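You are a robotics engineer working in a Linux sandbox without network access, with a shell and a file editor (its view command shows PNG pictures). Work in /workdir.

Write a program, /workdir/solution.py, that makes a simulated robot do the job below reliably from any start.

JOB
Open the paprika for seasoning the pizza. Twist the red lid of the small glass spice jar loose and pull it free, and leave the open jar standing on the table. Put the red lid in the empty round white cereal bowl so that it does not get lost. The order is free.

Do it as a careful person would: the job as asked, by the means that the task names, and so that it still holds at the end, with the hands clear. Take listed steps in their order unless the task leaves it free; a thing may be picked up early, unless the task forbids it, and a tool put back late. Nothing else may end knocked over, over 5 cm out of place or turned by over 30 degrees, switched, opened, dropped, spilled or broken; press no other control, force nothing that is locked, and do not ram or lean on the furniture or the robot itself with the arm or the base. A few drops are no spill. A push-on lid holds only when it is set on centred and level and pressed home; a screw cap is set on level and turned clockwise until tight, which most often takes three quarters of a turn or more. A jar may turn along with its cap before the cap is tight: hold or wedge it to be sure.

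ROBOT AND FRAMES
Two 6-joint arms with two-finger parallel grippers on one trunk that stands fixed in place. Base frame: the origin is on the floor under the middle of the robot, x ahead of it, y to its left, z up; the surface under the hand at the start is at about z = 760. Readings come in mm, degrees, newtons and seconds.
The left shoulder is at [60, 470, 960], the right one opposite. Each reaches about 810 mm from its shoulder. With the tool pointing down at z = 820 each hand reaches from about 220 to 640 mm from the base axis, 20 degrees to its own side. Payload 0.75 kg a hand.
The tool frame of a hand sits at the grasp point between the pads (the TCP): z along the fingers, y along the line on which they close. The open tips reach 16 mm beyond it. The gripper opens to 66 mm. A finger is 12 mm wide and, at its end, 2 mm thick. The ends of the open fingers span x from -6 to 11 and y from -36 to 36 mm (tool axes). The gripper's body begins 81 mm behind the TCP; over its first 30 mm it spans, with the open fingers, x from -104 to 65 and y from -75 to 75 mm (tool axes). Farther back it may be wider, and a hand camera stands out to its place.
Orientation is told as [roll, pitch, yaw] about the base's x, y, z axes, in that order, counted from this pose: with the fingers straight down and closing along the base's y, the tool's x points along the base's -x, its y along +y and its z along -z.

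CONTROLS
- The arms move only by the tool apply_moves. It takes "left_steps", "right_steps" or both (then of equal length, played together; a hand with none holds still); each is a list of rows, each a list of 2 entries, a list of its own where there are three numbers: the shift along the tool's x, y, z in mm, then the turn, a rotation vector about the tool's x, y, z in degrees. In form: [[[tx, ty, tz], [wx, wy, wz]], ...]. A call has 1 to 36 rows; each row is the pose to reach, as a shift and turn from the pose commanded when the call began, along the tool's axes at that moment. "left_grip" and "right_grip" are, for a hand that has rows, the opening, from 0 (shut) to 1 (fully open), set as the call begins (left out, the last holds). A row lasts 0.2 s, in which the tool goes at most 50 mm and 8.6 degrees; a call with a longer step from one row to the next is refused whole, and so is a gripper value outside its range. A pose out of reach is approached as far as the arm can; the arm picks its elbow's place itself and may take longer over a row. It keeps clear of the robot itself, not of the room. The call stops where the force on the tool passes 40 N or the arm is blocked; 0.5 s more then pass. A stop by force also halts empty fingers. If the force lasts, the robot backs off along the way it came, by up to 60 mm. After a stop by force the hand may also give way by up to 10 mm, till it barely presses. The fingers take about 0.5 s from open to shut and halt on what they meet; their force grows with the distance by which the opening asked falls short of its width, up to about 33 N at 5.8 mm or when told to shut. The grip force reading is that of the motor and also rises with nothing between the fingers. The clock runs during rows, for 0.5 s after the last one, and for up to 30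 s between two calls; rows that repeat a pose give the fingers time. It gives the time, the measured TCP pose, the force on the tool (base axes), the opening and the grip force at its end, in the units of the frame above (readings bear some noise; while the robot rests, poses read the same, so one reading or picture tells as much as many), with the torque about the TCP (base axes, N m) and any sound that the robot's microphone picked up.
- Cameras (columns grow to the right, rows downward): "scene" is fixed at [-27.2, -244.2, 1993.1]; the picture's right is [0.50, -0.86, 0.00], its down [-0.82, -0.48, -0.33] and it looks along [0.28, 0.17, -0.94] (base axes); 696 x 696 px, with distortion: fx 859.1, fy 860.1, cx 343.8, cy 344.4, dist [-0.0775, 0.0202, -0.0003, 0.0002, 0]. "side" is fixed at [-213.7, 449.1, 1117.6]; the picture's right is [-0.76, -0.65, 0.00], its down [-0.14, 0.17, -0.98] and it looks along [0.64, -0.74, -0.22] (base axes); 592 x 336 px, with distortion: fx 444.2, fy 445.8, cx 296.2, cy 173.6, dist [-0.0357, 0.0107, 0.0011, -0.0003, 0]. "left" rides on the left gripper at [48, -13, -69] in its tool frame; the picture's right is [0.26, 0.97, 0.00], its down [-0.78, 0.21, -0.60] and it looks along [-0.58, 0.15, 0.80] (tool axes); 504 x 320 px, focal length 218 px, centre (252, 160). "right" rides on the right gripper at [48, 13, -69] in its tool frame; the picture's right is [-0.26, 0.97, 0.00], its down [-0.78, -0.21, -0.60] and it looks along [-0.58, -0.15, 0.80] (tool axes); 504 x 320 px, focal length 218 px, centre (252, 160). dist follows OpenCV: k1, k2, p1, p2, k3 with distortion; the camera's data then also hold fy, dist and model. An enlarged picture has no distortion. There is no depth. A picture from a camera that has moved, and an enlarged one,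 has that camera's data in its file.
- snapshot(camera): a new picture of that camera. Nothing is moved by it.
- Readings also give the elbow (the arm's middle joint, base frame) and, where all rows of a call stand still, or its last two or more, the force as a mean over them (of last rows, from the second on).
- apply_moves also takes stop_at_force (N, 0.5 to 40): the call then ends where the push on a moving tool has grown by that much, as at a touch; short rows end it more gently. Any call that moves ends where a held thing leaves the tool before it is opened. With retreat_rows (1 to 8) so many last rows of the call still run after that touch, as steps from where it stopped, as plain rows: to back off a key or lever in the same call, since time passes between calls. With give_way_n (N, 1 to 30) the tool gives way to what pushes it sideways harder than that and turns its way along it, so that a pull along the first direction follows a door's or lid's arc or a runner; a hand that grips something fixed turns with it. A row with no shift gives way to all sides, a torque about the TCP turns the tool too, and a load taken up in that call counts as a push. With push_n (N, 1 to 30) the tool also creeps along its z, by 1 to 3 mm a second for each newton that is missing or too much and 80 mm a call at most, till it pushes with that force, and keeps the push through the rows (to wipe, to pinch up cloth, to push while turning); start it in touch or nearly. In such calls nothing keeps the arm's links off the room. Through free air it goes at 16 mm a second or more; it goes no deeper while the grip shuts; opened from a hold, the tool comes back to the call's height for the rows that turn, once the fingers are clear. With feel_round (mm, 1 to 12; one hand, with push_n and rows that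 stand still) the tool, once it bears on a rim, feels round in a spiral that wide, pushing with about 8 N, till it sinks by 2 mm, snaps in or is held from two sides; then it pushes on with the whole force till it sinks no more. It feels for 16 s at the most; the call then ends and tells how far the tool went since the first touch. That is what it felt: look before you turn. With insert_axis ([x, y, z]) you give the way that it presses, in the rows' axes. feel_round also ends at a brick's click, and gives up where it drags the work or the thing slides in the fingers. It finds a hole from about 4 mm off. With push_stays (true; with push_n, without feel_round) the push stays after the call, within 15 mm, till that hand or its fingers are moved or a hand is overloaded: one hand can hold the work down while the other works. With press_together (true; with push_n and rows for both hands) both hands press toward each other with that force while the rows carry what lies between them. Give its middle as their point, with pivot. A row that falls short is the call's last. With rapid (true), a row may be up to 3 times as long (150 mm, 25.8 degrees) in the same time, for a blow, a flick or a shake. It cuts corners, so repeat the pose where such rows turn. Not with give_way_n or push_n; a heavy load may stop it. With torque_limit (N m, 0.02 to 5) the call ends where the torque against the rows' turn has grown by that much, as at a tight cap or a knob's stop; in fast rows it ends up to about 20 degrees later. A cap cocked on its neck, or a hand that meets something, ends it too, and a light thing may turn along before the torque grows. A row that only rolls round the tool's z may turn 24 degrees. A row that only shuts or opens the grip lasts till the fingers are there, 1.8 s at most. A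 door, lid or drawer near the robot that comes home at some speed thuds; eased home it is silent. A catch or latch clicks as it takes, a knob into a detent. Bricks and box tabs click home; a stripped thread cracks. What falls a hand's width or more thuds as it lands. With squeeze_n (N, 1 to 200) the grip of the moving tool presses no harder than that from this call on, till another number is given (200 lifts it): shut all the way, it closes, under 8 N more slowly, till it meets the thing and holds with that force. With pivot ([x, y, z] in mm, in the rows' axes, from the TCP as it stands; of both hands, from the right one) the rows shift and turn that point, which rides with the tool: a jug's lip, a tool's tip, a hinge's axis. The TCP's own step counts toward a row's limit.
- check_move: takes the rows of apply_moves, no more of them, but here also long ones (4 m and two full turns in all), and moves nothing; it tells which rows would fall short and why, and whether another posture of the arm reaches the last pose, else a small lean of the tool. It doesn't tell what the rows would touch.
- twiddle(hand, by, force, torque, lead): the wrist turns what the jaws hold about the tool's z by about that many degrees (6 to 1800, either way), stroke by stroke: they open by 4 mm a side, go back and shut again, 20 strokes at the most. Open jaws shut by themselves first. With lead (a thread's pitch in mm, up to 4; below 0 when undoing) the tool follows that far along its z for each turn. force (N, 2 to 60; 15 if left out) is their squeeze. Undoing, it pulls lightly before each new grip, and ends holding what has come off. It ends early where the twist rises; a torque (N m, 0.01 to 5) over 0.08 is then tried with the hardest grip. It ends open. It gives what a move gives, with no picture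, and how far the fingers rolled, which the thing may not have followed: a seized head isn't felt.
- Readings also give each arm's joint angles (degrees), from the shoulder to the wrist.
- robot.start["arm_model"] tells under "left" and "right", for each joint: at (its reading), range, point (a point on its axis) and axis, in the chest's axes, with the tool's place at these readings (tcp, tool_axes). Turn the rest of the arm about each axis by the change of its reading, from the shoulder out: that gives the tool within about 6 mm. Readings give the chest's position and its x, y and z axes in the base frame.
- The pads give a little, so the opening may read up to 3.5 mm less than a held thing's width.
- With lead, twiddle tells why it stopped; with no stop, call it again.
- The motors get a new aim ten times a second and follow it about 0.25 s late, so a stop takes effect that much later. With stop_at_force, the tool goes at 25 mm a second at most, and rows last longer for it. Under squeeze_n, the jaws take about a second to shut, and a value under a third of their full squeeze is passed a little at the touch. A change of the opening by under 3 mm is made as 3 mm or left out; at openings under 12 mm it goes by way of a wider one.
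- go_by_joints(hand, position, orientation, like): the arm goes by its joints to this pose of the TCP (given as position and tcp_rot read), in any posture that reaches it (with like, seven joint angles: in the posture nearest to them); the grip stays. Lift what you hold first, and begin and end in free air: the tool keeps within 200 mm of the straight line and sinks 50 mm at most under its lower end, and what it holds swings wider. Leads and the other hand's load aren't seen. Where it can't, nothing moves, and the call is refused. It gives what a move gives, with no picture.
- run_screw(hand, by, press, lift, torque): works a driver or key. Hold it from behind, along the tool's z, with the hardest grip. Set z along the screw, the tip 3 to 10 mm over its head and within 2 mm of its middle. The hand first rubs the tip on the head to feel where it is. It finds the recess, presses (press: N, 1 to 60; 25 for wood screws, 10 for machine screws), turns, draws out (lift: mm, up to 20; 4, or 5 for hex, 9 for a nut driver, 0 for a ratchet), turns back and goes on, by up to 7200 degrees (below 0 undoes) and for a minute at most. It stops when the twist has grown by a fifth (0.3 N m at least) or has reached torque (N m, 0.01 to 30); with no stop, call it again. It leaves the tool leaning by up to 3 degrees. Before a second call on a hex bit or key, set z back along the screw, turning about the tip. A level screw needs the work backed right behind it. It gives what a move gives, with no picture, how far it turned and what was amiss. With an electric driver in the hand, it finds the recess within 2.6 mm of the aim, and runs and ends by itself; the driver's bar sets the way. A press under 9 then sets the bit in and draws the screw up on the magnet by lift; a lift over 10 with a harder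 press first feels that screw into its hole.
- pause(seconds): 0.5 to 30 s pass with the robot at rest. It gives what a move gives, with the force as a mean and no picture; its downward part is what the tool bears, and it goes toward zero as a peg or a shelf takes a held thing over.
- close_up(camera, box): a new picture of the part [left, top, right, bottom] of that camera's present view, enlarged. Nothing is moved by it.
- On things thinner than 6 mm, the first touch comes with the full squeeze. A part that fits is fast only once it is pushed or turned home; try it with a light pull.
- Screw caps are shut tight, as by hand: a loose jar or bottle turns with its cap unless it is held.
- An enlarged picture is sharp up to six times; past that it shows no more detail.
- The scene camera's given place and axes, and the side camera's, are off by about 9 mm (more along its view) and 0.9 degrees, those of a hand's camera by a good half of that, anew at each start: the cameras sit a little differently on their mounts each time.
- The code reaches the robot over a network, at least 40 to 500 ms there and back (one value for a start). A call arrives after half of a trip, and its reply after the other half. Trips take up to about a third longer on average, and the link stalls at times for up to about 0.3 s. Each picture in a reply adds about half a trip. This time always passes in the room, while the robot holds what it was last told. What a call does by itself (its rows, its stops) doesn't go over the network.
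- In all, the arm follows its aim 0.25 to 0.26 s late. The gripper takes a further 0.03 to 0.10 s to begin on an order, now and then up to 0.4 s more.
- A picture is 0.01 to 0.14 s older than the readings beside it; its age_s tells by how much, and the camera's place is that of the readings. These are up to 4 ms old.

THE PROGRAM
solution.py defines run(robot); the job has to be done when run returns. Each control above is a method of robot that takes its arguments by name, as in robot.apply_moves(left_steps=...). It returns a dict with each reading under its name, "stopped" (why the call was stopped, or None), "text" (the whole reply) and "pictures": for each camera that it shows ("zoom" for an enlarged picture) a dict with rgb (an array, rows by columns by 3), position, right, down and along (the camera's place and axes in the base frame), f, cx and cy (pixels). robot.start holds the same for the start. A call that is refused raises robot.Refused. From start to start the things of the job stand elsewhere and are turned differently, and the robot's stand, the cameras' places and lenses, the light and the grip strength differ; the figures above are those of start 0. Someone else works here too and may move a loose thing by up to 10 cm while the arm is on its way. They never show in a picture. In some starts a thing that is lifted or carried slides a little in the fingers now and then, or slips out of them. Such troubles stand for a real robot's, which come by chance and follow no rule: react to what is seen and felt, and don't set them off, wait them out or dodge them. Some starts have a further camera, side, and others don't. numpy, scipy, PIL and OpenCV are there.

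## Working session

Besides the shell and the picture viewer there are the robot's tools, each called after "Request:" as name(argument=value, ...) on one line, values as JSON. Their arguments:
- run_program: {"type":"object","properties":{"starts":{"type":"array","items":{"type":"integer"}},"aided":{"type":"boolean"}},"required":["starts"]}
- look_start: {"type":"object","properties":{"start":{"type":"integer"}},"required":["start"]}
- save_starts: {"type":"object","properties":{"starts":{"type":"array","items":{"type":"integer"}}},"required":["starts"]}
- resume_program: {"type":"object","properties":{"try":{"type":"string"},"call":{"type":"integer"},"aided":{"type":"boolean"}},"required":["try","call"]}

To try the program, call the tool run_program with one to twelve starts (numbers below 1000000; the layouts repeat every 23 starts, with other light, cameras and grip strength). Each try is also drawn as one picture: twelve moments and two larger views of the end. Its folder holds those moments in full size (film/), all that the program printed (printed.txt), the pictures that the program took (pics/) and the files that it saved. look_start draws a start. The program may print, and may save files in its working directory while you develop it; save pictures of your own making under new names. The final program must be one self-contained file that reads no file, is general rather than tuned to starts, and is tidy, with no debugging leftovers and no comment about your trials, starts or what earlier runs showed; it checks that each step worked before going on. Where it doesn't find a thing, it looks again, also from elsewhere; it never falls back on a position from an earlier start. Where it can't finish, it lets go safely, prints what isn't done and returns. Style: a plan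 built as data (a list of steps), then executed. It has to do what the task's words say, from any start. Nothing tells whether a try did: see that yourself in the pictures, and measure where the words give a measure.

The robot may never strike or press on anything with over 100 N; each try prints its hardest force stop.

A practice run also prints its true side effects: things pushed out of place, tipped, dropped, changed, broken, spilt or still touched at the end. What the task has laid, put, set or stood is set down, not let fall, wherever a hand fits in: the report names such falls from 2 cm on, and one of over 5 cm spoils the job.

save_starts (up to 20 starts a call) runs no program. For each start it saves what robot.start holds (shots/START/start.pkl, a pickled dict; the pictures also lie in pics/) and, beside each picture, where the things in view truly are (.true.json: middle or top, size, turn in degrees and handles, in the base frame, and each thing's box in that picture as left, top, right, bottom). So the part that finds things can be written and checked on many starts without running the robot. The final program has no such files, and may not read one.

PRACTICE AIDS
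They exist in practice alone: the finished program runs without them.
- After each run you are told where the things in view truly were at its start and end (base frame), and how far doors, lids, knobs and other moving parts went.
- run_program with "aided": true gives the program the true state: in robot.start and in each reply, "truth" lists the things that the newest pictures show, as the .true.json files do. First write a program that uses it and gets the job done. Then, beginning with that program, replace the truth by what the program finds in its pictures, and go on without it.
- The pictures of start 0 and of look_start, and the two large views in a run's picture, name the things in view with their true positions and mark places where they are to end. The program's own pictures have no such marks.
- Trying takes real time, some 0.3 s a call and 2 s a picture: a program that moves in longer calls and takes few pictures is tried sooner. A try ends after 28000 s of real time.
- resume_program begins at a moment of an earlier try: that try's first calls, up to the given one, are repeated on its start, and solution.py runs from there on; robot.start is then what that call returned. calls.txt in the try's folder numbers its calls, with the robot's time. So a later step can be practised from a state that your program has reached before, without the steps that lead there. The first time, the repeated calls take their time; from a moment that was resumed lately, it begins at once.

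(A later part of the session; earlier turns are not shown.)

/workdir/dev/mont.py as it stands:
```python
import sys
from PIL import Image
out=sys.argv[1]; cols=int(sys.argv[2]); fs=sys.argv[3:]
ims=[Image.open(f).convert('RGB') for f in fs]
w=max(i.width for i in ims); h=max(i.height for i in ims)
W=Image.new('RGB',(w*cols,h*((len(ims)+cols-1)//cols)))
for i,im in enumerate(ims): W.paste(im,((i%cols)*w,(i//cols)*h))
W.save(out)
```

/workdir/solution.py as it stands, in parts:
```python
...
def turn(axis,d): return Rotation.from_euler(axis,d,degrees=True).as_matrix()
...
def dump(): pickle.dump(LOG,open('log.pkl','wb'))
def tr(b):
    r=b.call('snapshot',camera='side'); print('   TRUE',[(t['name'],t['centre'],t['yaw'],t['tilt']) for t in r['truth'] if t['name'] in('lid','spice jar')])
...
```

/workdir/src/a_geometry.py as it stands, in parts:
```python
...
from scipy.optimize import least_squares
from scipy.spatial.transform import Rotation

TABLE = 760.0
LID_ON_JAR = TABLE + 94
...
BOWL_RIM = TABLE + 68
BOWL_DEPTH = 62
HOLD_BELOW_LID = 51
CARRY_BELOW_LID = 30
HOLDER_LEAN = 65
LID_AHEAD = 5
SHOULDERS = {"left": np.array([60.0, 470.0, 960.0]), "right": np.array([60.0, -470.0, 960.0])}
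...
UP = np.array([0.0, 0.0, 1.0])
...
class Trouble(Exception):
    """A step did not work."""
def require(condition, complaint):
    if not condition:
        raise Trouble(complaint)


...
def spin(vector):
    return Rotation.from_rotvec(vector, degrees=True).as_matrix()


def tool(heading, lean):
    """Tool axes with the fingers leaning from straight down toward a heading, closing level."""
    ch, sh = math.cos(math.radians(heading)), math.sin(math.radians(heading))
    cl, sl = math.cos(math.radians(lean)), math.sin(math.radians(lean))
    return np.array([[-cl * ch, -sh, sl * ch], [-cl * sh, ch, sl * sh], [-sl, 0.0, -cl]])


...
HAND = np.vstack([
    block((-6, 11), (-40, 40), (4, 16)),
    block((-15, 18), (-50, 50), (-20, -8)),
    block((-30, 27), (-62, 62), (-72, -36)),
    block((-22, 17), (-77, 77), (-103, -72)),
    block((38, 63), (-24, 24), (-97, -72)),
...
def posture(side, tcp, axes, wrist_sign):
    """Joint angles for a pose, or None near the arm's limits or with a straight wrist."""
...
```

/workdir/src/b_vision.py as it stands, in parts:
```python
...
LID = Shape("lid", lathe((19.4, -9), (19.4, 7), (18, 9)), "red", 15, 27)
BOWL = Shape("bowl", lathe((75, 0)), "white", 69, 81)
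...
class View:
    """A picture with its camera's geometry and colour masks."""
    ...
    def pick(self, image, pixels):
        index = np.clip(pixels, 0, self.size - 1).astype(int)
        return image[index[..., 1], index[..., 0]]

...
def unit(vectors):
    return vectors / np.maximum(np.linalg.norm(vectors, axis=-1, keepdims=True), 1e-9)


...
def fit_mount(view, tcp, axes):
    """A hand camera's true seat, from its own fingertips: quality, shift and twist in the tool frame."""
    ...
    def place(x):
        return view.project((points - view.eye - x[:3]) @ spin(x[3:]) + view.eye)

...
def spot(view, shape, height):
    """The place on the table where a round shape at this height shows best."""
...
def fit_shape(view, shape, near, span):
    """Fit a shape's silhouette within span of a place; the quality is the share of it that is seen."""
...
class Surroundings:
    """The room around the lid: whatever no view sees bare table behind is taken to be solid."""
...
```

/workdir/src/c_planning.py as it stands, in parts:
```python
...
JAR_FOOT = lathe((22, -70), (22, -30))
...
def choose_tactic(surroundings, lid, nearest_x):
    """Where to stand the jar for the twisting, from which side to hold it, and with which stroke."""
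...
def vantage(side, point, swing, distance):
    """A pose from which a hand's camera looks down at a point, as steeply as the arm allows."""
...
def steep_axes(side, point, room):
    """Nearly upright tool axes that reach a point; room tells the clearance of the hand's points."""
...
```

```bash
cd /workdir; cat > src/d_robot.py <<'E'
# ---------------------------------------------------------------- robot

FREE_AIR = TABLE + 205
LOOKOUTS = [{side: (np.array([x, sign * y, z]), tool(-sign * heading, lean))
             for side, sign in (("left", 1), ("right", -1))}
            for x, y, z, heading, lean in ((290.0, 370.0, 1010.0, 45, 10),
                                           (330.0, 520.0, 1040.0, 45, 25),
                                           (380.0, 170.0, 1040.0, 45, 35))]


class Body:
    """The robot and its latest readings."""

    def __init__(self, robot):
        self.robot = robot
        self.readings = robot.start

    def do(self, control, **arguments):
        try:
            reply = getattr(self.robot, control)(**arguments)
        except self.robot.Refused as refusal:
            raise Trouble(f"the robot refused {control}: {refusal}") from None
        if "left_position" in reply:
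            self.readings = reply
        return reply

    def picture(self, camera):
        return self.do("snapshot", camera=camera)["pictures"][camera]


class Arm:
    """One arm. Its soft joints leave the tool off its aim, so both poses are kept."""

    def __init__(self, body, side):
        self.body, self.side = body, side
        self.aim, self.aim_axes = self.tcp, self.axes
        self.mount = None

    def reading(self, name):
        return self.body.readings[f"{self.side}_{name}"]

    @property
    def tcp(self):
        return np.array(self.reading("position"))

    @property
    def axes(self):
        return Rotation.from_euler("xyz", self.reading("tcp_rot"), degrees=True).as_matrix() @ tool(0, 0)

    @property
    def gap(self):
        return self.reading("finger_gap")

    @property
    def lag(self):
        return self.aim - self.tcp

    def arrive(self, reply, tcp, axes):
        self.aim, self.aim_axes = (self.tcp, self.axes) if reply["stopped"] else (tcp, axes)
        require(not reply["stopped"], f"the {self.side} arm was stopped: {reply['stopped']}")

    def move(self, tcp, axes=None, step=30, turn=7, rest=2, **options):
        """Aim at a pose along a straight line, in rows of about step and turn."""
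        axes = self.aim_axes if axes is None else axes
        shift = self.aim_axes.T @ (tcp - self.aim)
        twist = Rotation.from_matrix(self.aim_axes.T @ axes).as_rotvec(degrees=True)
        count = min(math.ceil(max(np.linalg.norm(shift) / step, np.linalg.norm(twist) / turn, 1)), 36 - rest)
        shares = np.minimum(np.arange(1, count + rest + 1) / count, 1)
        options[f"{self.side}_steps"] = [[(share * shift).tolist(), (share * twist).tolist()] for share in shares]
        self.arrive(self.body.do("apply_moves", **options), tcp, axes)

    def reach(self, tcp):
        """Move slowly so that the tool itself, rather than its aim, comes to a place."""
        self.move(tcp + self.lag, step=10)

    def grip(self, opening):
        self.move(self.aim, rest=4, **{f"{self.side}_grip": opening})

    def travel(self, tcp, axes, wrist_sign=1):
        """Cross free air to a pose, by way of the joints if the wrist has to bend the other way."""
        if wrist_sign * self.reading("joint angles")[5] > 0:
            return self.move(tcp, axes)
        angles = Rotation.from_matrix(axes @ tool(0, 0)).as_euler("xyz", degrees=True)
        reply = self.body.do("go_by_joints", hand=self.side, position=tcp.tolist(), orientation=angles.tolist(),
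                             like=posture(self.side, tcp, axes, wrist_sign))
        return self.arrive(reply, tcp, axes)

    def withdraw(self):
        """Rise into free air: straight up at first, then also back along the fingers."""
        if self.tcp[2] < FREE_AIR - 30:
            self.move(self.aim + 50 * UP, step=12, rest=0)
            way = UP - self.aim_axes[:, 2]
            self.move(self.aim + way * max(FREE_AIR - self.aim[2], 0) / way[2], step=20, rest=0)

    def park(self, lookout=0):
        self.withdraw()
        self.travel(*LOOKOUTS[lookout][self.side])

    def look(self):
        """The hand camera's view, corrected by the camera's seat once the open fingers have shown it."""
        self.body.do("pause", seconds=0.5)
        picture = self.body.picture(self.side)
        if self.mount is None and self.gap > 64:
            quality, *mount = fit_mount(View(picture), self.tcp, self.axes)
            self.mount = mount if quality > 0.85 else None
        shift, twist = self.mount or np.zeros((2, 3))
        return View(picture, self.axes @ shift, spin(self.axes @ twist))

    def sight(self, shape, near, span):
        """Where a shape is by this arm's own readings, in its present posture."""
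        fit = fit_shape(self.look(), shape, near, span)
        require(fit.quality > 0.5, f"the {shape.name} is not seen where it was")
        return fit.centre

    def close_in(self, lid, axes, *stations):
        """Sight the lid from ever nearer stations, each given as (back along the fingers, up)."""
        for (back, up), span in zip(stations, (35, 15, 15)):
            self.move(lid - back * axes[:, 2] + up * UP, axes, step=20)
            lid = self.sight(LID, lid, span)
        return lid

    def take(self, place, name):
        """Come down to a place in two steps and shut the fingers on the jar or the lid."""
        self.reach(place + 0.4 * (self.tcp - place))
        self.reach(place)
        self.grip(0)
        require(self.holds(), f"the {name} is not between the fingers")

    def holds(self):
        return 32 < self.gap < 45


E
cat > src/e_job.py <<'E'
# ---------------------------------------------------------------- the job

class Job:
    """What is known about the jar, the lid and the bowl, and the steps that act on them."""

    def __init__(self, robot):
        self.body = Body(robot)
        self.arms = {side: Arm(self.body, side) for side in SHOULDERS}
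        self.holder, self.twister = self.arms["left"], self.arms["right"]
        self.fixed_cameras = [camera for camera in ("scene", "side") if camera in robot.start["pictures"]]
        self.jar = self.bowl = self.surroundings = self.tactic = None
        self.way_back = None

    def search(self, shape, height):
        """Look for a shape with every camera, from one lookout after another."""
        for lookout in range(len(LOOKOUTS)):
            for arm in self.arms.values():
                arm.park(lookout)
            fit = spot(View(self.body.picture("scene")), shape, height)
            if fit.quality > 0.88:
                return fit.centre
        raise Trouble(f"the {shape.name} is nowhere to be seen")

    def find_things(self):
        self.bowl = self.search(BOWL, BOWL_RIM)
        self.jar = self.search(LID, LID_ON_JAR)
        for arm in self.arms.values():
            arm.look()

    def survey(self):
        """Look at the jar from several sides to learn where there is room for the hands."""
        sightings = [(View(self.body.picture("scene")), self.jar)]
        for arm, swings in ((self.twister, (0,)), (self.holder, (55, 0, -55))):
            for pose in filter(None, (vantage(arm.side, self.jar, swing, 180) for swing in swings)):
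                arm.move(*pose)
                view = arm.look()
                fit = fit_shape(view, LID, self.jar, 45)
                require(fit.quality > 0.5, "the jar is not seen where it was")
                sightings.append((view, fit.centre))
            arm.park()
        self.jar = np.append(np.mean([place[:2] for _, place in sightings], 0), LID_ON_JAR)
        self.surroundings = Surroundings(self.jar, sightings)
        self.tactic = choose_tactic(self.surroundings, self.jar, min(self.jar[0], self.bowl[0]) - 15)

    def carry(self, arm, grasp, shift):
        """Take the jar from above and move it by shift, just clear of the table."""
        arm.take(grasp, "jar")
        start, aim = arm.tcp, arm.aim
        for _ in range(4):
            if arm.tcp[2] < start[2] + 10:
                arm.move(arm.aim + UP * (start[2] + 22 - arm.tcp[2]), step=10)
        arm.move(arm.aim + shift, step=10)
        arm.move(aim + shift - 6 * UP, step=6)
        require(arm.holds(), "the jar slipped out of the fingers")
        arm.grip(1)

    def fetch_jar(self):
        _, side, axes = self.tactic.carry
        arm, shift = self.arms[side], self.tactic.shift
        arm.move(self.jar - 170 * axes[:, 2], axes)
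        lid = arm.close_in(self.jar, axes, (100, 0), (40, 0))
        self.carry(arm, lid - CARRY_BELOW_LID * UP, shift)
        self.jar = self.jar + shift
        arm.withdraw()
        there = arm.close_in(lid + shift, axes, (40, 0))
        self.way_back = (arm, axes, there, lid)
        arm.park()

    def hold_jar(self):
        axes = tool(self.tactic.heading, HOLDER_LEAN)
        self.holder.travel(self.jar - 130 * axes[:, 2] + 59 * UP, axes, -1)
        lid = self.holder.close_in(self.jar, axes, (130, 0), (60, -5))
        self.holder.take(lid - HOLD_BELOW_LID * UP, "jar")

    def unscrew(self):
        arm, (_, lean, start, span) = self.twister, self.tactic.stroke
        first, last = tool(start, lean), tool(start + span, lean)
        arm.move(self.jar - 110 * first[:, 2] + 50 * UP, first)
        lid = arm.close_in(self.jar, first, (70, 30), (35, 15))
        for turned in range(span, 900, span):
            lid = arm.close_in(lid, first, (20, 8))
            arm.take(lid - LID_AHEAD * first[:, 2], "lid")
            arm.move(arm.aim + LID_AHEAD * (first - last)[:, 2], last, turn=4)
            require(self.holder.holds(), "the jar slipped out of the fingers")
            if turned >= 330 and self.pull_lid():
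                return
            arm.grip(1)
            arm.move(lid - 25 * last[:, 2] + 40 * UP, rest=0)
            arm.move(lid - 35 * first[:, 2] + 40 * UP, first, rest=0)
        raise Trouble("the lid does not come loose")

    def pull_lid(self):
        """Lift the lid a little; put it down again if the jar comes along."""
        aim, lid_height, jar_height = self.twister.aim, self.twister.tcp[2], self.holder.tcp[2]
        for lift in (20, 40, 55, 70):
            self.twister.move(aim + lift * UP, step=6)
            if self.holder.tcp[2] > jar_height + 3.5:
                break
            if self.twister.tcp[2] > lid_height + 20:
                require(self.twister.holds(), "the lid slipped out of the fingers")
                return True
        self.twister.move(aim, step=6)
        return False

    def lay_lid(self):
        arm = self.twister
        arm.move(arm.aim + 45 * UP, step=15, rest=0)
        bottom = self.bowl + UP * (26 - BOWL_DEPTH)
        other = np.vstack([HAND @ self.holder.axes.T + self.holder.tcp, JAR_FOOT + self.jar + 40 * UP])
        axes = steep_axes("right", bottom, lambda points: cKDTree(other).query(points)[0].min())
        back = unit(axes[:, 2] * [1, 1, 0])
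        arm.move(self.bowl - 45 * back + 120 * UP, axes, step=20)
        arm.move(self.bowl - 45 * back + 80 * UP, step=20)
        bowl = arm.sight(BOWL, self.bowl, 40)
        arm.reach(bowl + 10 * UP)
        for depth in range(20, BOWL_DEPTH, 7):
            before = arm.tcp[2]
            arm.move(np.append(bowl[:2] + arm.lag[:2], bowl[2] - depth), step=8)
            if depth > 30 and arm.tcp[2] > before - 2.5:
                break
        require(arm.holds(), "the lid slipped out of the fingers")
        arm.grip(0.8)
        arm.move(arm.aim + 90 * UP, step=12, rest=0)
        arm.park()
        arm.grip(1)

    def release_jar(self):
        self.holder.grip(1)
        self.holder.park()

    def return_jar(self):
        arm, axes, there, home = self.way_back
        arm.move(there - 170 * axes[:, 2], axes)
        arm.move(there - 40 * axes[:, 2], step=20)
        arm.look()
        self.carry(arm, there - CARRY_BELOW_LID * UP, (home - there) * [1, 1, 0])
        arm.park()


def run(robot):
    job = Job(robot)
    try:
        job.find_things()
        job.survey()
        print(job.jar, job.tactic[:4], job.tactic.carry and job.tactic.carry[:2])
        if job.tactic.carry:
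            job.fetch_jar()
        job.hold_jar()
        job.unscrew()
        job.lay_lid()
        job.release_jar()
        if job.way_back:
            job.return_jar()
        job.body.picture("scene")
    except Trouble as trouble:
        print("TROUBLE", trouble)
        job.body.picture("scene")
E
sed -i 's/^from scipy.spatial.transform/from scipy.spatial import cKDTree\nfrom scipy.spatial.transform/' src/a_geometry.py
cat > dev/wrap.py <<'E'


# ---- development logging
import pickle, sys as _sys
np.set_printoptions(precision=1, suppress=True, linewidth=200)
_LOG, _T = [], []
def _strip(r):
    r = dict(r)
    if r.get("pictures"): r["pictures"] = {k: {a: b for a, b in p.items() if a != "rgb"} for k, p in r["pictures"].items()}
    return r
def _who():
    f = _sys._getframe(2); names = []
    while f:
        if f.f_code.co_name not in ("do", "run", "_run", "move", "picture", "call", "<module>", "<genexpr>", "<listcomp>", "<lambda>") and "solution" in f.f_code.co_filename: names.append(f.f_code.co_name)
        f = f.f_back
    return ".".join(names[::-1])
class _Proxy:
    def __init__(s, r):
        s._r = r; s.start = r.start; s.Refused = r.Refused; _LOG.append(("start", {}, _strip(r.start), "", {}))
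    def __getattr__(s, name):
        def call(**k):
            r = getattr(s._r, name)(**k); _LOG.append((name, k, _strip(r), _who(), {})); return r
        return call
def _note(key, value): _LOG[-1][4].setdefault(key, []).append(value)
def _tap(name, pick):
    fn = globals()[name]
    def tapped(*a, **k):
        out = fn(*a, **k); _note(name, pick(a, out)); return out
    globals()[name] = tapped
_tap("fit_shape", lambda a, o: (a[1].name, np.array(a[2]), a[3], np.array(o.centre), float(o.quality), a[0].eye, a[0].axes))
_tap("spot", lambda a, o: (a[1].name, np.array(o.centre), float(o.quality)))
_tap("fit_mount", lambda a, o: o)
_tap("choose_tactic", lambda a, o: (a[0].corner, a[0].room.astype(np.float16), a[1], o.cost, o.shift, o.heading, tuple(o.stroke), o.carry and tuple(o.carry)))
_arrive = Arm.arrive
def _arrived(self, reply, tcp, axes):
    _note("aim", (self.side, np.array(tcp), axes)); return _arrive(self, reply, tcp, axes)
Arm.arrive = _arrived
_run = run
def run(robot):
    try: _run(_Proxy(robot))
    finally: pickle.dump(_LOG, open("log.pkl", "wb"))
E
cat > build.sh <<'E'
#!/bin/bash
cd /workdir
cat src/a_geometry.py > solution.py; printf '\n\n' >> solution.py; cat src/b_vision.py >> solution.py; printf '\n\n' >> solution.py
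cat src/c_planning.py src/d_robot.py src/e_job.py >> solution.py
[ "$1" = final ] || cat dev/wrap.py >> solution.py
python3 -c "import ast;ast.parse(open('/workdir/solution.py').read())" && wc -l solution.py
E
chmod +x build.sh; ./build.sh
cat > dev/tr.py <<'E'
"""trace: tr.py run [from [to]]"""
import pickle,sys,glob,numpy as np
from scipy.spatial.transform import Rotation
def v(a,p=0): return '('+','.join(f'{x:.{p}f}' for x in a)+')'
def load(run):
    if '/' not in run: run=sorted(glob.glob(f'/workdir/runs/*{run}' if '_' in run else f'/workdir/runs/*_start{run}'))[-1]
    return run,pickle.load(open(run+'/log.pkl','rb'))
def true(r):
    return {t['name']:t for t in r.get('truth') or []}
if __name__=='__main__':
    run,L=load(sys.argv[1]); a=int(sys.argv[2]) if len(sys.argv)>2 else 0; b=int(sys.argv[3]) if len(sys.argv)>3 else 9999
    print(run,len(L)); prev=''
    for i,(n,k,r,who,notes) in enumerate(L):
        if not a<=i<=b: continue
        out=''
        for side,p,R in notes.get('aim',[]):
            t=np.array(r[side+'_position']); out+=f"{side[0]} {v(t)} e{v(t-p)} F{v(r[side+'_ft_force'])} g{r[side+'_finger_gap']:.1f}"
            if r['stopped']: out+=' STOP '+str(r['stopped'])
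        if r.get('sound'): out+=' SOUND '+str(r['sound'])
        for f in notes.get('fit_shape',[]): out+=f' {f[0]} {v(f[3])} q{f[4]:.2f}'
        for f in notes.get('spot',[]): out+=f' spot {f[0]} {v(f[1])} q{f[2]:.2f}'
        for f in notes.get('fit_mount',[]): out+=f' mount q{f[0]:.2f}'
        if n in('snapshot','start'):
            T=true(r); s=' '.join(f"{m[-4:]}{v(T[m]['centre'])}y{T[m]['yaw']:.0f}t{T[m]['tilt']}" for m in('spice jar','lid') if m in T)
            if s!=prev: out+=' T:'+s
            prev=s
        if out: print(i,who,out)
E
```

```text
745 solution.py
```

Request:
run_program(starts=[0,4], aided=true)

```text
start 0: the program ran to its end; ended at 212 s after 108 calls; force stops 0; side effects: spice jar is still touched; spice jar/cap is still touched; picture: runs/010_start0/film.png
truly, at the start (base frame, mm): spice jar middle [364.0, 38.0, 810.0], turned -125.0 degrees; lid middle [364.0, 38.0, 854.0], turned -125.0 degrees; small bowl middle [334.0, -140.0, 794.0], turned 64.0 degrees; mozzarella piece middle [584.0, -19.0, 795.0], turned -87.0 degrees; salt shaker middle [420.0, 270.0, 804.0], turned -90.0 degrees; mozzarella piece middle [582.0, 6.0, 794.0], turned -80.0 degrees; mozzarella piece middle [614.0, -42.0, 805.0], turned -89.0 degrees; mozzarella piece middle [597.0, -35.0, 784.0], turned -98.0 degrees; mozzarella piece middle [621.0, -13.0, 801.0], turned -56.0 degrees; mozzarella piece middle [603.0, 8.0, 791.0], turned -92.0 degrees; mozzarella piece middle [638.0, -48.0, 798.0], turned -91.0 degrees; mozzarella piece middle [625.0, -39.0, 785.0], turned -95.0 degrees; mozzarella piece middle [599.0, 36.0, 790.0], turned -100.0 degrees; mozzarella piece middle [613.0, 15.0, 778.0], turned -104.0 degrees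; square bowl middle [634.0, 15.0, 804.0], turned -90.0 degrees; mozzarella piece middle [649.0, -32.0, 780.0], turned -87.0 degrees
truly, at the end (base frame, mm): spice jar middle [369.0, 38.0, 811.0], turned -124.0 degrees; lid middle [321.0, -148.0, 914.0], turned 159.0 degrees; small bowl middle [334.0, -140.0, 794.0], turned 64.0 degrees; mozzarella piece middle [582.0, 6.0, 794.0], turned -80.0 degrees; mozzarella piece middle [584.0, -19.0, 795.0], turned -87.0 degrees; mozzarella piece middle [599.0, 36.0, 790.0], turned -100.0 degrees; mozzarella piece middle [603.0, 8.0, 791.0], turned -92.0 degrees; mozzarella piece middle [597.0, -35.0, 784.0], turned -98.0 degrees; salt shaker middle [420.0, 270.0, 804.0], turned -90.0 degrees; mozzarella piece middle [613.0, 15.0, 778.0], turned -104.0 degrees; mozzarella piece middle [614.0, -42.0, 805.0], turned -89.0 degrees; mozzarella piece middle [621.0, -13.0, 801.0], turned -56.0 degrees; square bowl middle [634.0, 15.0, 804.0], turned -90.0 degrees; mozzarella piece middle [625.0, -39.0, 785.0], turned -95.0 degrees; mozzarella crumb middle [639.0, 76.0, 773.0], turned -75.0 degrees; mozzarella piece middle [645.0, 1.0, 774.0], turned -90.0 degrees
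[373.4  38.3 854. ] (np.float64(6.339970409163939), array([0., 0., 0.]), -70, Stroke(cost=3.3399704091639393, lean=38, start=50, span=60)) None
TROUBLE the bowl is not seen where it was

start 4: the program ran to its end; ended at 301 s after 164 calls; force stops 0; side effects: none; picture: runs/010_start4/film.png
truly, at the start (base frame, mm): spice jar middle [445.0, 135.0, 810.0], turned -18.0 degrees; lid middle [445.0, 135.0, 854.0], turned -18.0 degrees; small bowl middle [502.0, -164.0, 794.0], turned -7.0 degrees; salt shaker middle [470.0, 320.0, 804.0], turned -90.0 degrees
truly, at the end (base frame, mm): spice jar middle [454.0, 127.0, 810.0], turned -16.0 degrees; lid middle [496.0, -175.0, 777.0], turned -91.0 degrees; small bowl middle [505.0, -167.0, 794.0], turned -5.0 degrees; salt shaker middle [470.0, 320.0, 804.0], turned -90.0 degrees; pizza pan middle [440.0, -680.0, 769.0], turned -90.0 degrees; pastry brush middle [570.0, 630.0, 766.0], turned -85.0 degrees
[446.2 133.7 854. ] (np.float64(56.39514032592183), array([   0., -120.,    0.]), -100, Stroke(cost=6.39514032592183, lean=38, start=40, span=60)) (0.0, 'left')
```

```bash
cd /workdir; python3 dev/tr.py 4 | grep -v "unscrew" | cut -c1-170; python3 dev/tr.py 4 | grep unscrew | tail -32 | cut -c1-170
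```

```text
/workdir/runs/010_start4 165
0   T: jar(445,135,810)y-18t0 lid(445,135,854)y-18t0
1 find_things.search.park.travel l (293,371,1008) e(3,1,-2) F(12,-5,6) g66.1
2 find_things.search.park.travel r (290,-368,1007) e(0,2,-3) F(11,4,4) g66.1
3 find_things.search  spot bowl (504,-162,828) q1.00
4 find_things.search.park.travel l (292,372,1007) e(2,2,-3) F(9,-5,2) g66.1
5 find_things.search.park.travel r (290,-368,1007) e(-0,2,-3) F(9,4,2) g66.1
6 find_things.search  spot lid (444,138,854) q1.00
8 find_things.look  mount q1.00
10 find_things.look  mount q0.98
12 survey r (389,48,1005) e(-0,-3,3) F(-10,-17,-4) g66.1
14 survey.look  lid (449,136,848) q0.92
15 survey.park.travel r (291,-369,1007) e(1,1,-3) F(11,5,2) g66.1
16 survey l (398,130,1031) e(-1,3,3) F(-13,18,-9) g66.1
18 survey.look  lid (444,132,852) q0.81
19 survey l (410,166,1018) e(1,-2,-10) F(16,-14,5) g66.1
21 survey.look  lid (446,133,854) q0.83
22 survey l (446,184,1030) e(-3,-1,2) F(-19,10,-9) g66.1
24 survey.look  lid (448,130,853) q0.88
25 survey.park.travel l (292,370,1008) e(2,0,-2) F(13,-7,2) g66.1
26 fetch_jar l (404,179,1016) e(-2,4,2) F(-11,12,-5) g66.1
27 fetch_jar.close_in l (424,158,955) e(2,0,7) F(3,0,7) g66.1
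29 fetch_jar.close_in.sight.look  lid (447,132,853) q0.88
30 fetch_jar.close_in l (437,144,893) e(-1,2,3) F(-9,7,3) g66.1
32 fetch_jar.close_in.sight.look  lid (448,133,850) q0.56
33 fetch_jar.carry.take.reach l (445,137,851) e(1,2,5) F(-6,6,4) g66.1
34 fetch_jar.carry.take.reach l (447,132,821) e(0,1,6) F(-4,4,6) g66.1
35 fetch_jar.carry.take.grip l (448,131,821) e(1,0,6) F(-7,7,3) g42.3
36 fetch_jar.carry l (442,135,821) e(-5,4,-16) F(2,-2,-9) g42.3
37 fetch_jar.carry l (441,136,839) e(-6,4,-20) F(-2,1,-11) g42.3
38 fetch_jar.carry l (447,14,861) e(-0,3,2) F(-15,21,-1) g42.3
39 fetch_jar.carry l (449,10,820) e(2,-1,11) F(2,-2,10) g42.3
40 fetch_jar.carry.grip l (448,10,815) e(2,-1,6) F(-4,5,2) g66.1
41 fetch_jar.withdraw l (443,16,834) e(-4,5,-25) F(-1,2,-9) g66.1
42 fetch_jar.withdraw l (434,27,940) e(0,2,-24) F(-2,1,-10) g66.1
43 fetch_jar.close_in l (438,22,896) e(0,-1,9) F(3,-4,7) g66.1
45 fetch_jar.close_in.sight.look  lid (449,11,852) q0.62 T: jar(447,12,810)y-17t0 lid(447,12,854)y-17t0
46 fetch_jar.park.withdraw l (436,25,914) e(-2,2,-23) F(-2,1,-9) g66.1
47 fetch_jar.park.withdraw l (433,28,940) e(-1,2,-25) F(0,1,-10) g66.1
48 fetch_jar.park.travel l (292,368,1009) e(2,-2,-1) F(14,-7,2) g66.1
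49 hold_jar.travel l (464,130,961) e(-3,-0,-7) F(-18,4,1) g66.1
50 hold_jar.close_in l (465,129,906) e(-1,-0,-3) F(2,-2,5) g66.1
52 hold_jar.close_in.sight.look  lid (442,7,858) q0.88
53 hold_jar.close_in l (449,63,871) e(-3,3,-7) F(-16,10,5) g66.1
55 hold_jar.close_in.sight.look  lid (443,8,856) q0.88
56 hold_jar.take.reach l (445,32,832) e(-3,4,-8) F(-14,11,6) g66.1
57 hold_jar.take.reach l (443,9,805) e(-3,5,-8) F(-15,12,8) g66.1
58 hold_jar.take.grip l (444,8,805) e(-3,4,-8) F(-11,10,7) g39.2
126 lay_lid r (453,16,932) e(-2,-1,-25) F(1,1,-8) g37.8
127 lay_lid r (467,-185,935) e(0,2,-13) F(16,12,-2) g37.8
128 lay_lid r (466,-186,912) e(-1,1,4) F(2,1,5) g37.8
130 lay_lid.sight.look  bowl (503,-165,825) q0.77 T: jar(451,13,810)y-16t2 lid(462,-188,910)y-83t32
131 lay_lid.reach r (502,-164,835) e(-3,2,3) F(-14,-9,1) g37.8
132 lay_lid r (506,-162,812) e(-0,4,7) F(2,4,6) g37.8
133 lay_lid r (504,-164,804) e(0,4,6) F(2,2,5) g37.8
134 lay_lid r (504,-164,798) e(0,4,7) F(2,2,6) g37.8
135 lay_lid r (503,-166,791) e(0,3,7) F(0,0,4) g37.8
136 lay_lid r (503,-166,787) e(-0,2,10) F(-8,-5,10) g37.8
137 lay_lid r (504,-165,785) e(0,2,15) F(-16,-12,15) g37.8
138 lay_lid.grip r (504,-161,785) e(0,6,15) F(-18,-11,15) g52.5
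139 lay_lid r (497,-170,840) e(-7,-3,-20) F(1,1,-8) g52.8
140 lay_lid.park.withdraw r (500,-167,890) e(-4,-0,-20) F(1,0,-8) g52.8
141 lay_lid.park.withdraw r (498,-169,945) e(-2,0,-20) F(2,1,-7) g52.8
142 lay_lid.park.travel r (292,-369,1010) e(2,1,-0) F(11,6,3) g52.8
143 lay_lid.grip r (291,-369,1010) e(1,1,-0) F(11,3,4) g65.8
144 release_jar.grip l (444,7,804) e(-2,3,-9) F(0,1,2) g65.8
145 release_jar.park.withdraw l (443,8,832) e(-3,4,-31) F(16,-12,-11) g65.8
146 release_jar.park.withdraw l (458,67,937) e(-0,-1,-28) F(16,-10,-7) g65.8
147 release_jar.park.travel l (292,369,1004) e(2,-1,-6) F(12,-6,3) g65.8
148 return_jar l (408,55,1004) e(-0,3,-7) F(-13,18,-7) g65.8
149 return_jar l (434,25,880) e(-5,4,-9) F(-14,16,1) g65.8
151 return_jar.look  T: jar(450,11,810)y-16t0 lid(496,-175,777)y-91t0
152 return_jar.carry.take.reach l (443,16,845) e(-5,3,-9) F(-14,17,2) g65.8
153 return_jar.carry.take.reach l (448,11,822) e(-6,4,-9) F(-13,15,4) g65.8
154 return_jar.carry.take.grip l (449,10,822) e(-4,3,-9) F(-10,12,2) g42.0
155 return_jar.carry l (448,13,826) e(-6,5,-27) F(-6,7,-4) g42.0
156 return_jar.carry l (446,15,831) e(-8,7,-40) F(-1,2,-11) g42.0
157 return_jar.carry l (447,14,844) e(-7,6,-40) F(-1,-0,-10) g42.0
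158 return_jar.carry l (448,132,857) e(-5,3,-26) F(16,-14,-5) g42.0
159 return_jar.carry l (452,129,823) e(-0,-0,-2) F(2,-2,8) g42.0
160 return_jar.carry.grip l (452,130,822) e(-1,-0,-3) F(1,-3,6) g66.1
161 return_jar.park.withdraw l (445,135,846) e(-8,5,-28) F(-2,1,-10) g66.1
162 return_jar.park.withdraw l (436,142,937) e(-5,1,-28) F(-1,1,-10) g66.1
163 return_jar.park.travel l (291,368,1005) e(1,-2,-5) F(11,-6,1) g66.1
164   T: jar(454,127,810)y-16t0 lid(496,-175,777)y-91t0
91 unscrew.take.grip r (447,14,857) e(-3,-1,3) F(-13,-17,4) g38.1
92 unscrew r (448,14,854) e(-5,0,0) F(-22,-17,2) g38.1
93 unscrew.grip r (451,15,856) e(-2,0,2) F(-13,-11,3) g66.1
94 unscrew r (450,-0,889) e(-3,-1,-23) F(-0,0,-7) g66.1
95 unscrew r (434,-0,902) e(-1,-2,-19) F(-0,-0,-8) g66.1
96 unscrew.close_in r (441,7,882) e(-1,-1,5) F(-4,-6,4) g66.1
98 unscrew.close_in.sight.look  lid (451,18,855) q0.67 T: jar(452,13,811)y-16t2 lid(451,14,857)y161t2
99 unscrew.take.reach r (444,12,865) e(-2,-1,3) F(-10,-13,4) g66.1
100 unscrew.take.reach r (450,16,859) e(-1,-1,3) F(-10,-14,3) g66.1
101 unscrew.take.grip r (450,17,859) e(-1,0,3) F(-12,-16,3) g37.8
102 unscrew r (448,17,856) e(-6,1,0) F(-22,-16,1) g37.4
103 unscrew.grip r (452,16,857) e(-2,-0,1) F(-9,-9,2) g66.1
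104 unscrew r (451,2,892) e(-3,-1,-22) F(4,3,-8) g66.1
105 unscrew r (434,2,904) e(-1,-2,-18) F(6,7,-7) g66.1
106 unscrew.close_in r (440,10,883) e(-2,0,5) F(-5,-8,4) g66.1
108 unscrew.close_in.sight.look  lid (451,18,855) q0.71 T: jar(451,13,811)y-16t2 lid(450,14,858)y-139t2
109 unscrew.take.reach r (445,12,866) e(-2,-1,3) F(-9,-13,5) g66.1
110 unscrew.take.reach r (449,16,860) e(-1,-2,3) F(-9,-12,5) g66.1
111 unscrew.take.grip r (449,17,860) e(-1,-0,4) F(-8,-11,3) g37.4
112 unscrew r (448,18,858) e(-5,2,1) F(-22,-16,3) g37.4
113 unscrew.grip r (452,17,858) e(-2,0,2) F(-6,-6,3) g65.5
114 unscrew r (451,2,894) e(-3,-0,-21) F(7,7,-6) g65.5
115 unscrew r (434,3,905) e(-1,-2,-18) F(6,7,-7) g65.5
116 unscrew.close_in r (440,9,882) e(-1,-1,4) F(-7,-10,4) g65.5
118 unscrew.close_in.sight.look  lid (451,18,855) q0.69 T: jar(451,13,811)y-16t2 lid(451,15,858)y-81t2
119 unscrew.take.reach r (444,13,868) e(-3,-1,3) F(-9,-13,4) g65.5
120 unscrew.take.reach r (450,16,860) e(-2,-1,4) F(-11,-13,4) g65.5
121 unscrew.take.grip r (450,18,860) e(-1,0,4) F(-11,-15,3) g37.8
122 unscrew r (448,19,858) e(-7,2,2) F(-22,-18,2) g37.8
123 unscrew.pull_lid r (448,17,864) e(-6,1,-13) F(-8,-5,-5) g37.8
124 unscrew.pull_lid r (451,14,872) e(-4,-2,-24) F(2,3,-9) g37.8
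125 unscrew.pull_lid r (452,15,888) e(-2,-1,-23) F(1,1,-8) g37.8
```

```bash
cd /workdir; python3 dev/tr.py 0 98| cut -c1-170; ls runs/010_start0/pics/*png | tail -3;  python3 dev/mont.py /tmp/m0.png 2 $(ls runs/010_start0/pics/*right.png | tail -1) $(ls runs/010_start4/pics/*right.png | tail -1) $(ls runs/010_start4/pics/*left.png | tail -1) $(ls runs/010_start4/pics/*left.png | tail -4 | head -1)
```

```text
/workdir/runs/010_start0 109
98 unscrew.take.grip r (370,39,856) e(-3,-2,3) F(-10,-19,3) g38.0
99 unscrew r (370,40,854) e(-6,-0,2) F(-22,-22,1) g38.0
100 unscrew.pull_lid r (370,39,858) e(-6,-1,-15) F(-9,-8,-5) g38.0
101 unscrew.pull_lid r (371,38,869) e(-5,-2,-24) F(-2,-1,-10) g38.0
102 unscrew.pull_lid r (373,39,885) e(-3,-1,-23) F(-3,-2,-9) g38.0
103 lay_lid r (374,40,929) e(-2,-0,-24) F(-3,-1,-9) g38.0
104 lay_lid r (327,-152,940) e(2,3,-8) F(11,13,-2) g38.0
105 lay_lid r (325,-152,916) e(0,3,8) F(2,2,6) g38.0
107 lay_lid.sight.look  bowl (339,-148,824) q0.44 T: jar(369,38,811)y-124t2 lid(321,-147,915)y159t29
108   T: jar(369,38,811)y-124t2 lid(321,-147,914)y159t29
runs/010_start0/pics/120_right.png
runs/010_start0/pics/135_right.png
runs/010_start0/pics/136_scene.png
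```

View /tmp/m0.png

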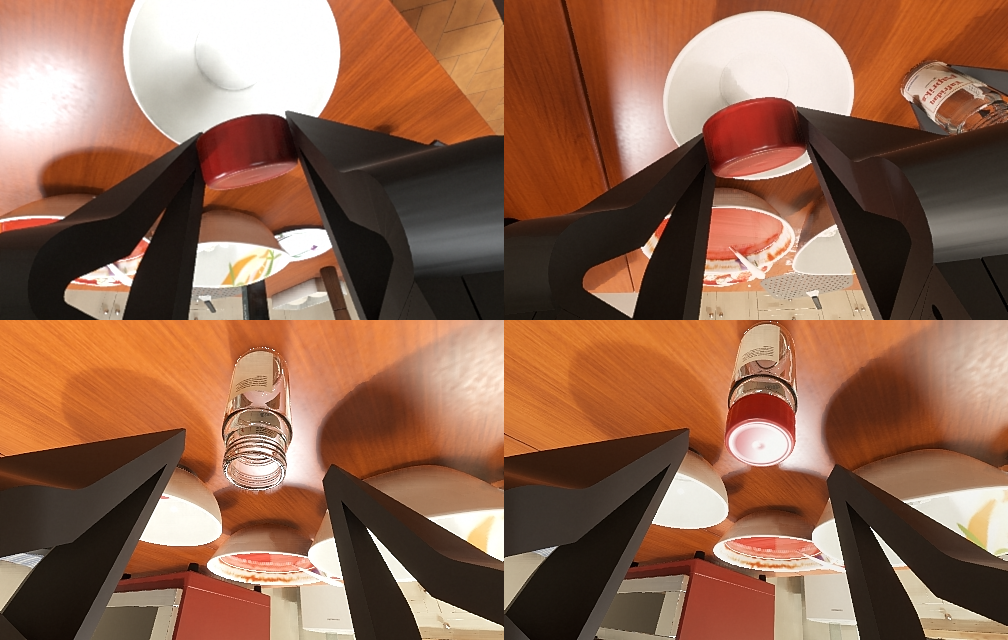

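```bash
cd /workdir; python3 - <<'E'
s=open('src/e_job.py').read()
s=s.replace("""        for _ in range(4):
            if arm.tcp[2] < start[2] + 10:
                arm.move(arm.aim + UP * (start[2] + 22 - arm.tcp[2]), step=10)
        arm.move(arm.aim + shift, step=10)
""","""        for _ in range(5):
            if arm.tcp[2] < start[2] + 9:
                arm.move(arm.aim + UP * (start[2] + 18 - arm.tcp[2]), step=10, rest=1)
        legs = math.ceil(np.linalg.norm(shift) / 18)
        for _ in range(legs):
            arm.move(arm.aim + shift / legs + UP * (start[2] + 14 - arm.tcp[2]), step=9, rest=0)
""")
s=s.replace("self.bowl - 45 * back + 120 * UP","self.bowl - 60 * back + 135 * UP").replace("self.bowl - 45 * back + 80 * UP","self.bowl - 60 * back + 95 * UP")
s=s.replace("range(20, BOWL_DEPTH, 7)","range(20, BOWL_DEPTH, 5)").replace("if depth > 30 and arm.tcp[2] > before - 2.5:","if depth > 25 and arm.tcp[2] > before - 3:")
s=s.replace("        print(job.jar, job.tactic[:4], job.tactic.carry and job.tactic.carry[:2])\n","")
open('src/e_job.py','w').write(s)
s=open('src/d_robot.py').read()
s=s.replace("fit.quality > 0.5","fit.quality > 0.4")
open('src/d_robot.py','w').write(s)
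E
./build.sh
cat > dev/sm.py <<'E'
"""summary of runs: sm.py prefix"""
import sys,glob,pickle,numpy as np
sys.path.insert(0,'/workdir/dev')
from tr import *
for run in sorted(glob.glob(f'/workdir/runs/{sys.argv[1]}_start*'),key=lambda s:int(s.split('start')[-1])):
    try: L=pickle.load(open(run+'/log.pkl','rb'))
    except Exception: print(run,'no log'); continue
    out=[run.split('/')[-1]]; last={}; tilt=0; q={}; F=0; strokes=0
    for i,(n,k,r,who,notes) in enumerate(L):
        for t in notes.get('choose_tactic',[]): out.append(f"[c{t[3]:.0f} sh{v(t[4][:2])} h{t[5]} st{t[6][1:]} {t[7][1] if t[7] else ''}]")
        for f in notes.get('fit_shape',[]):
            key=f[0][0]+':'+who.split('.')[0][:5]; q[key]=min(q.get(key,1),f[4])
        for side,p,R in notes.get('aim',[]):
            F=max(F,np.linalg.norm(r[side+'_ft_force']))
            if r['stopped']: out.append(f"STOP@{i}:{who}:{r['stopped'][:50]}")
        if who.endswith('unscrew.take.grip'): strokes+=1
        if r.get('sound'): out.append(f"SOUND@{i}:{r['sound']}")
        if n in('snapshot','start'):
            for m,t in true(r).items():
                if m=='spice jar': tilt=max(tilt,t['tilt'])
                if m in('spice jar','small bowl','salt shaker'):
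                    if m in last and np.linalg.norm(np.array(t['centre'])-last[m][1])>12: out.append(f"{m[-4:]}{v(np.array(t['centre'])-last[m][1])}@{last[m][0]}-{i}:{who.split('.')[0]}")
                    last[m]=(i,np.array(t['centre']))
    print(*out,f'strokes {strokes} tilt {tilt} F {F:.0f}',' '.join(f'{k}{x:.2f}' for k,x in q.items() if x<0.65))
E
```

```text
746 solution.py
```

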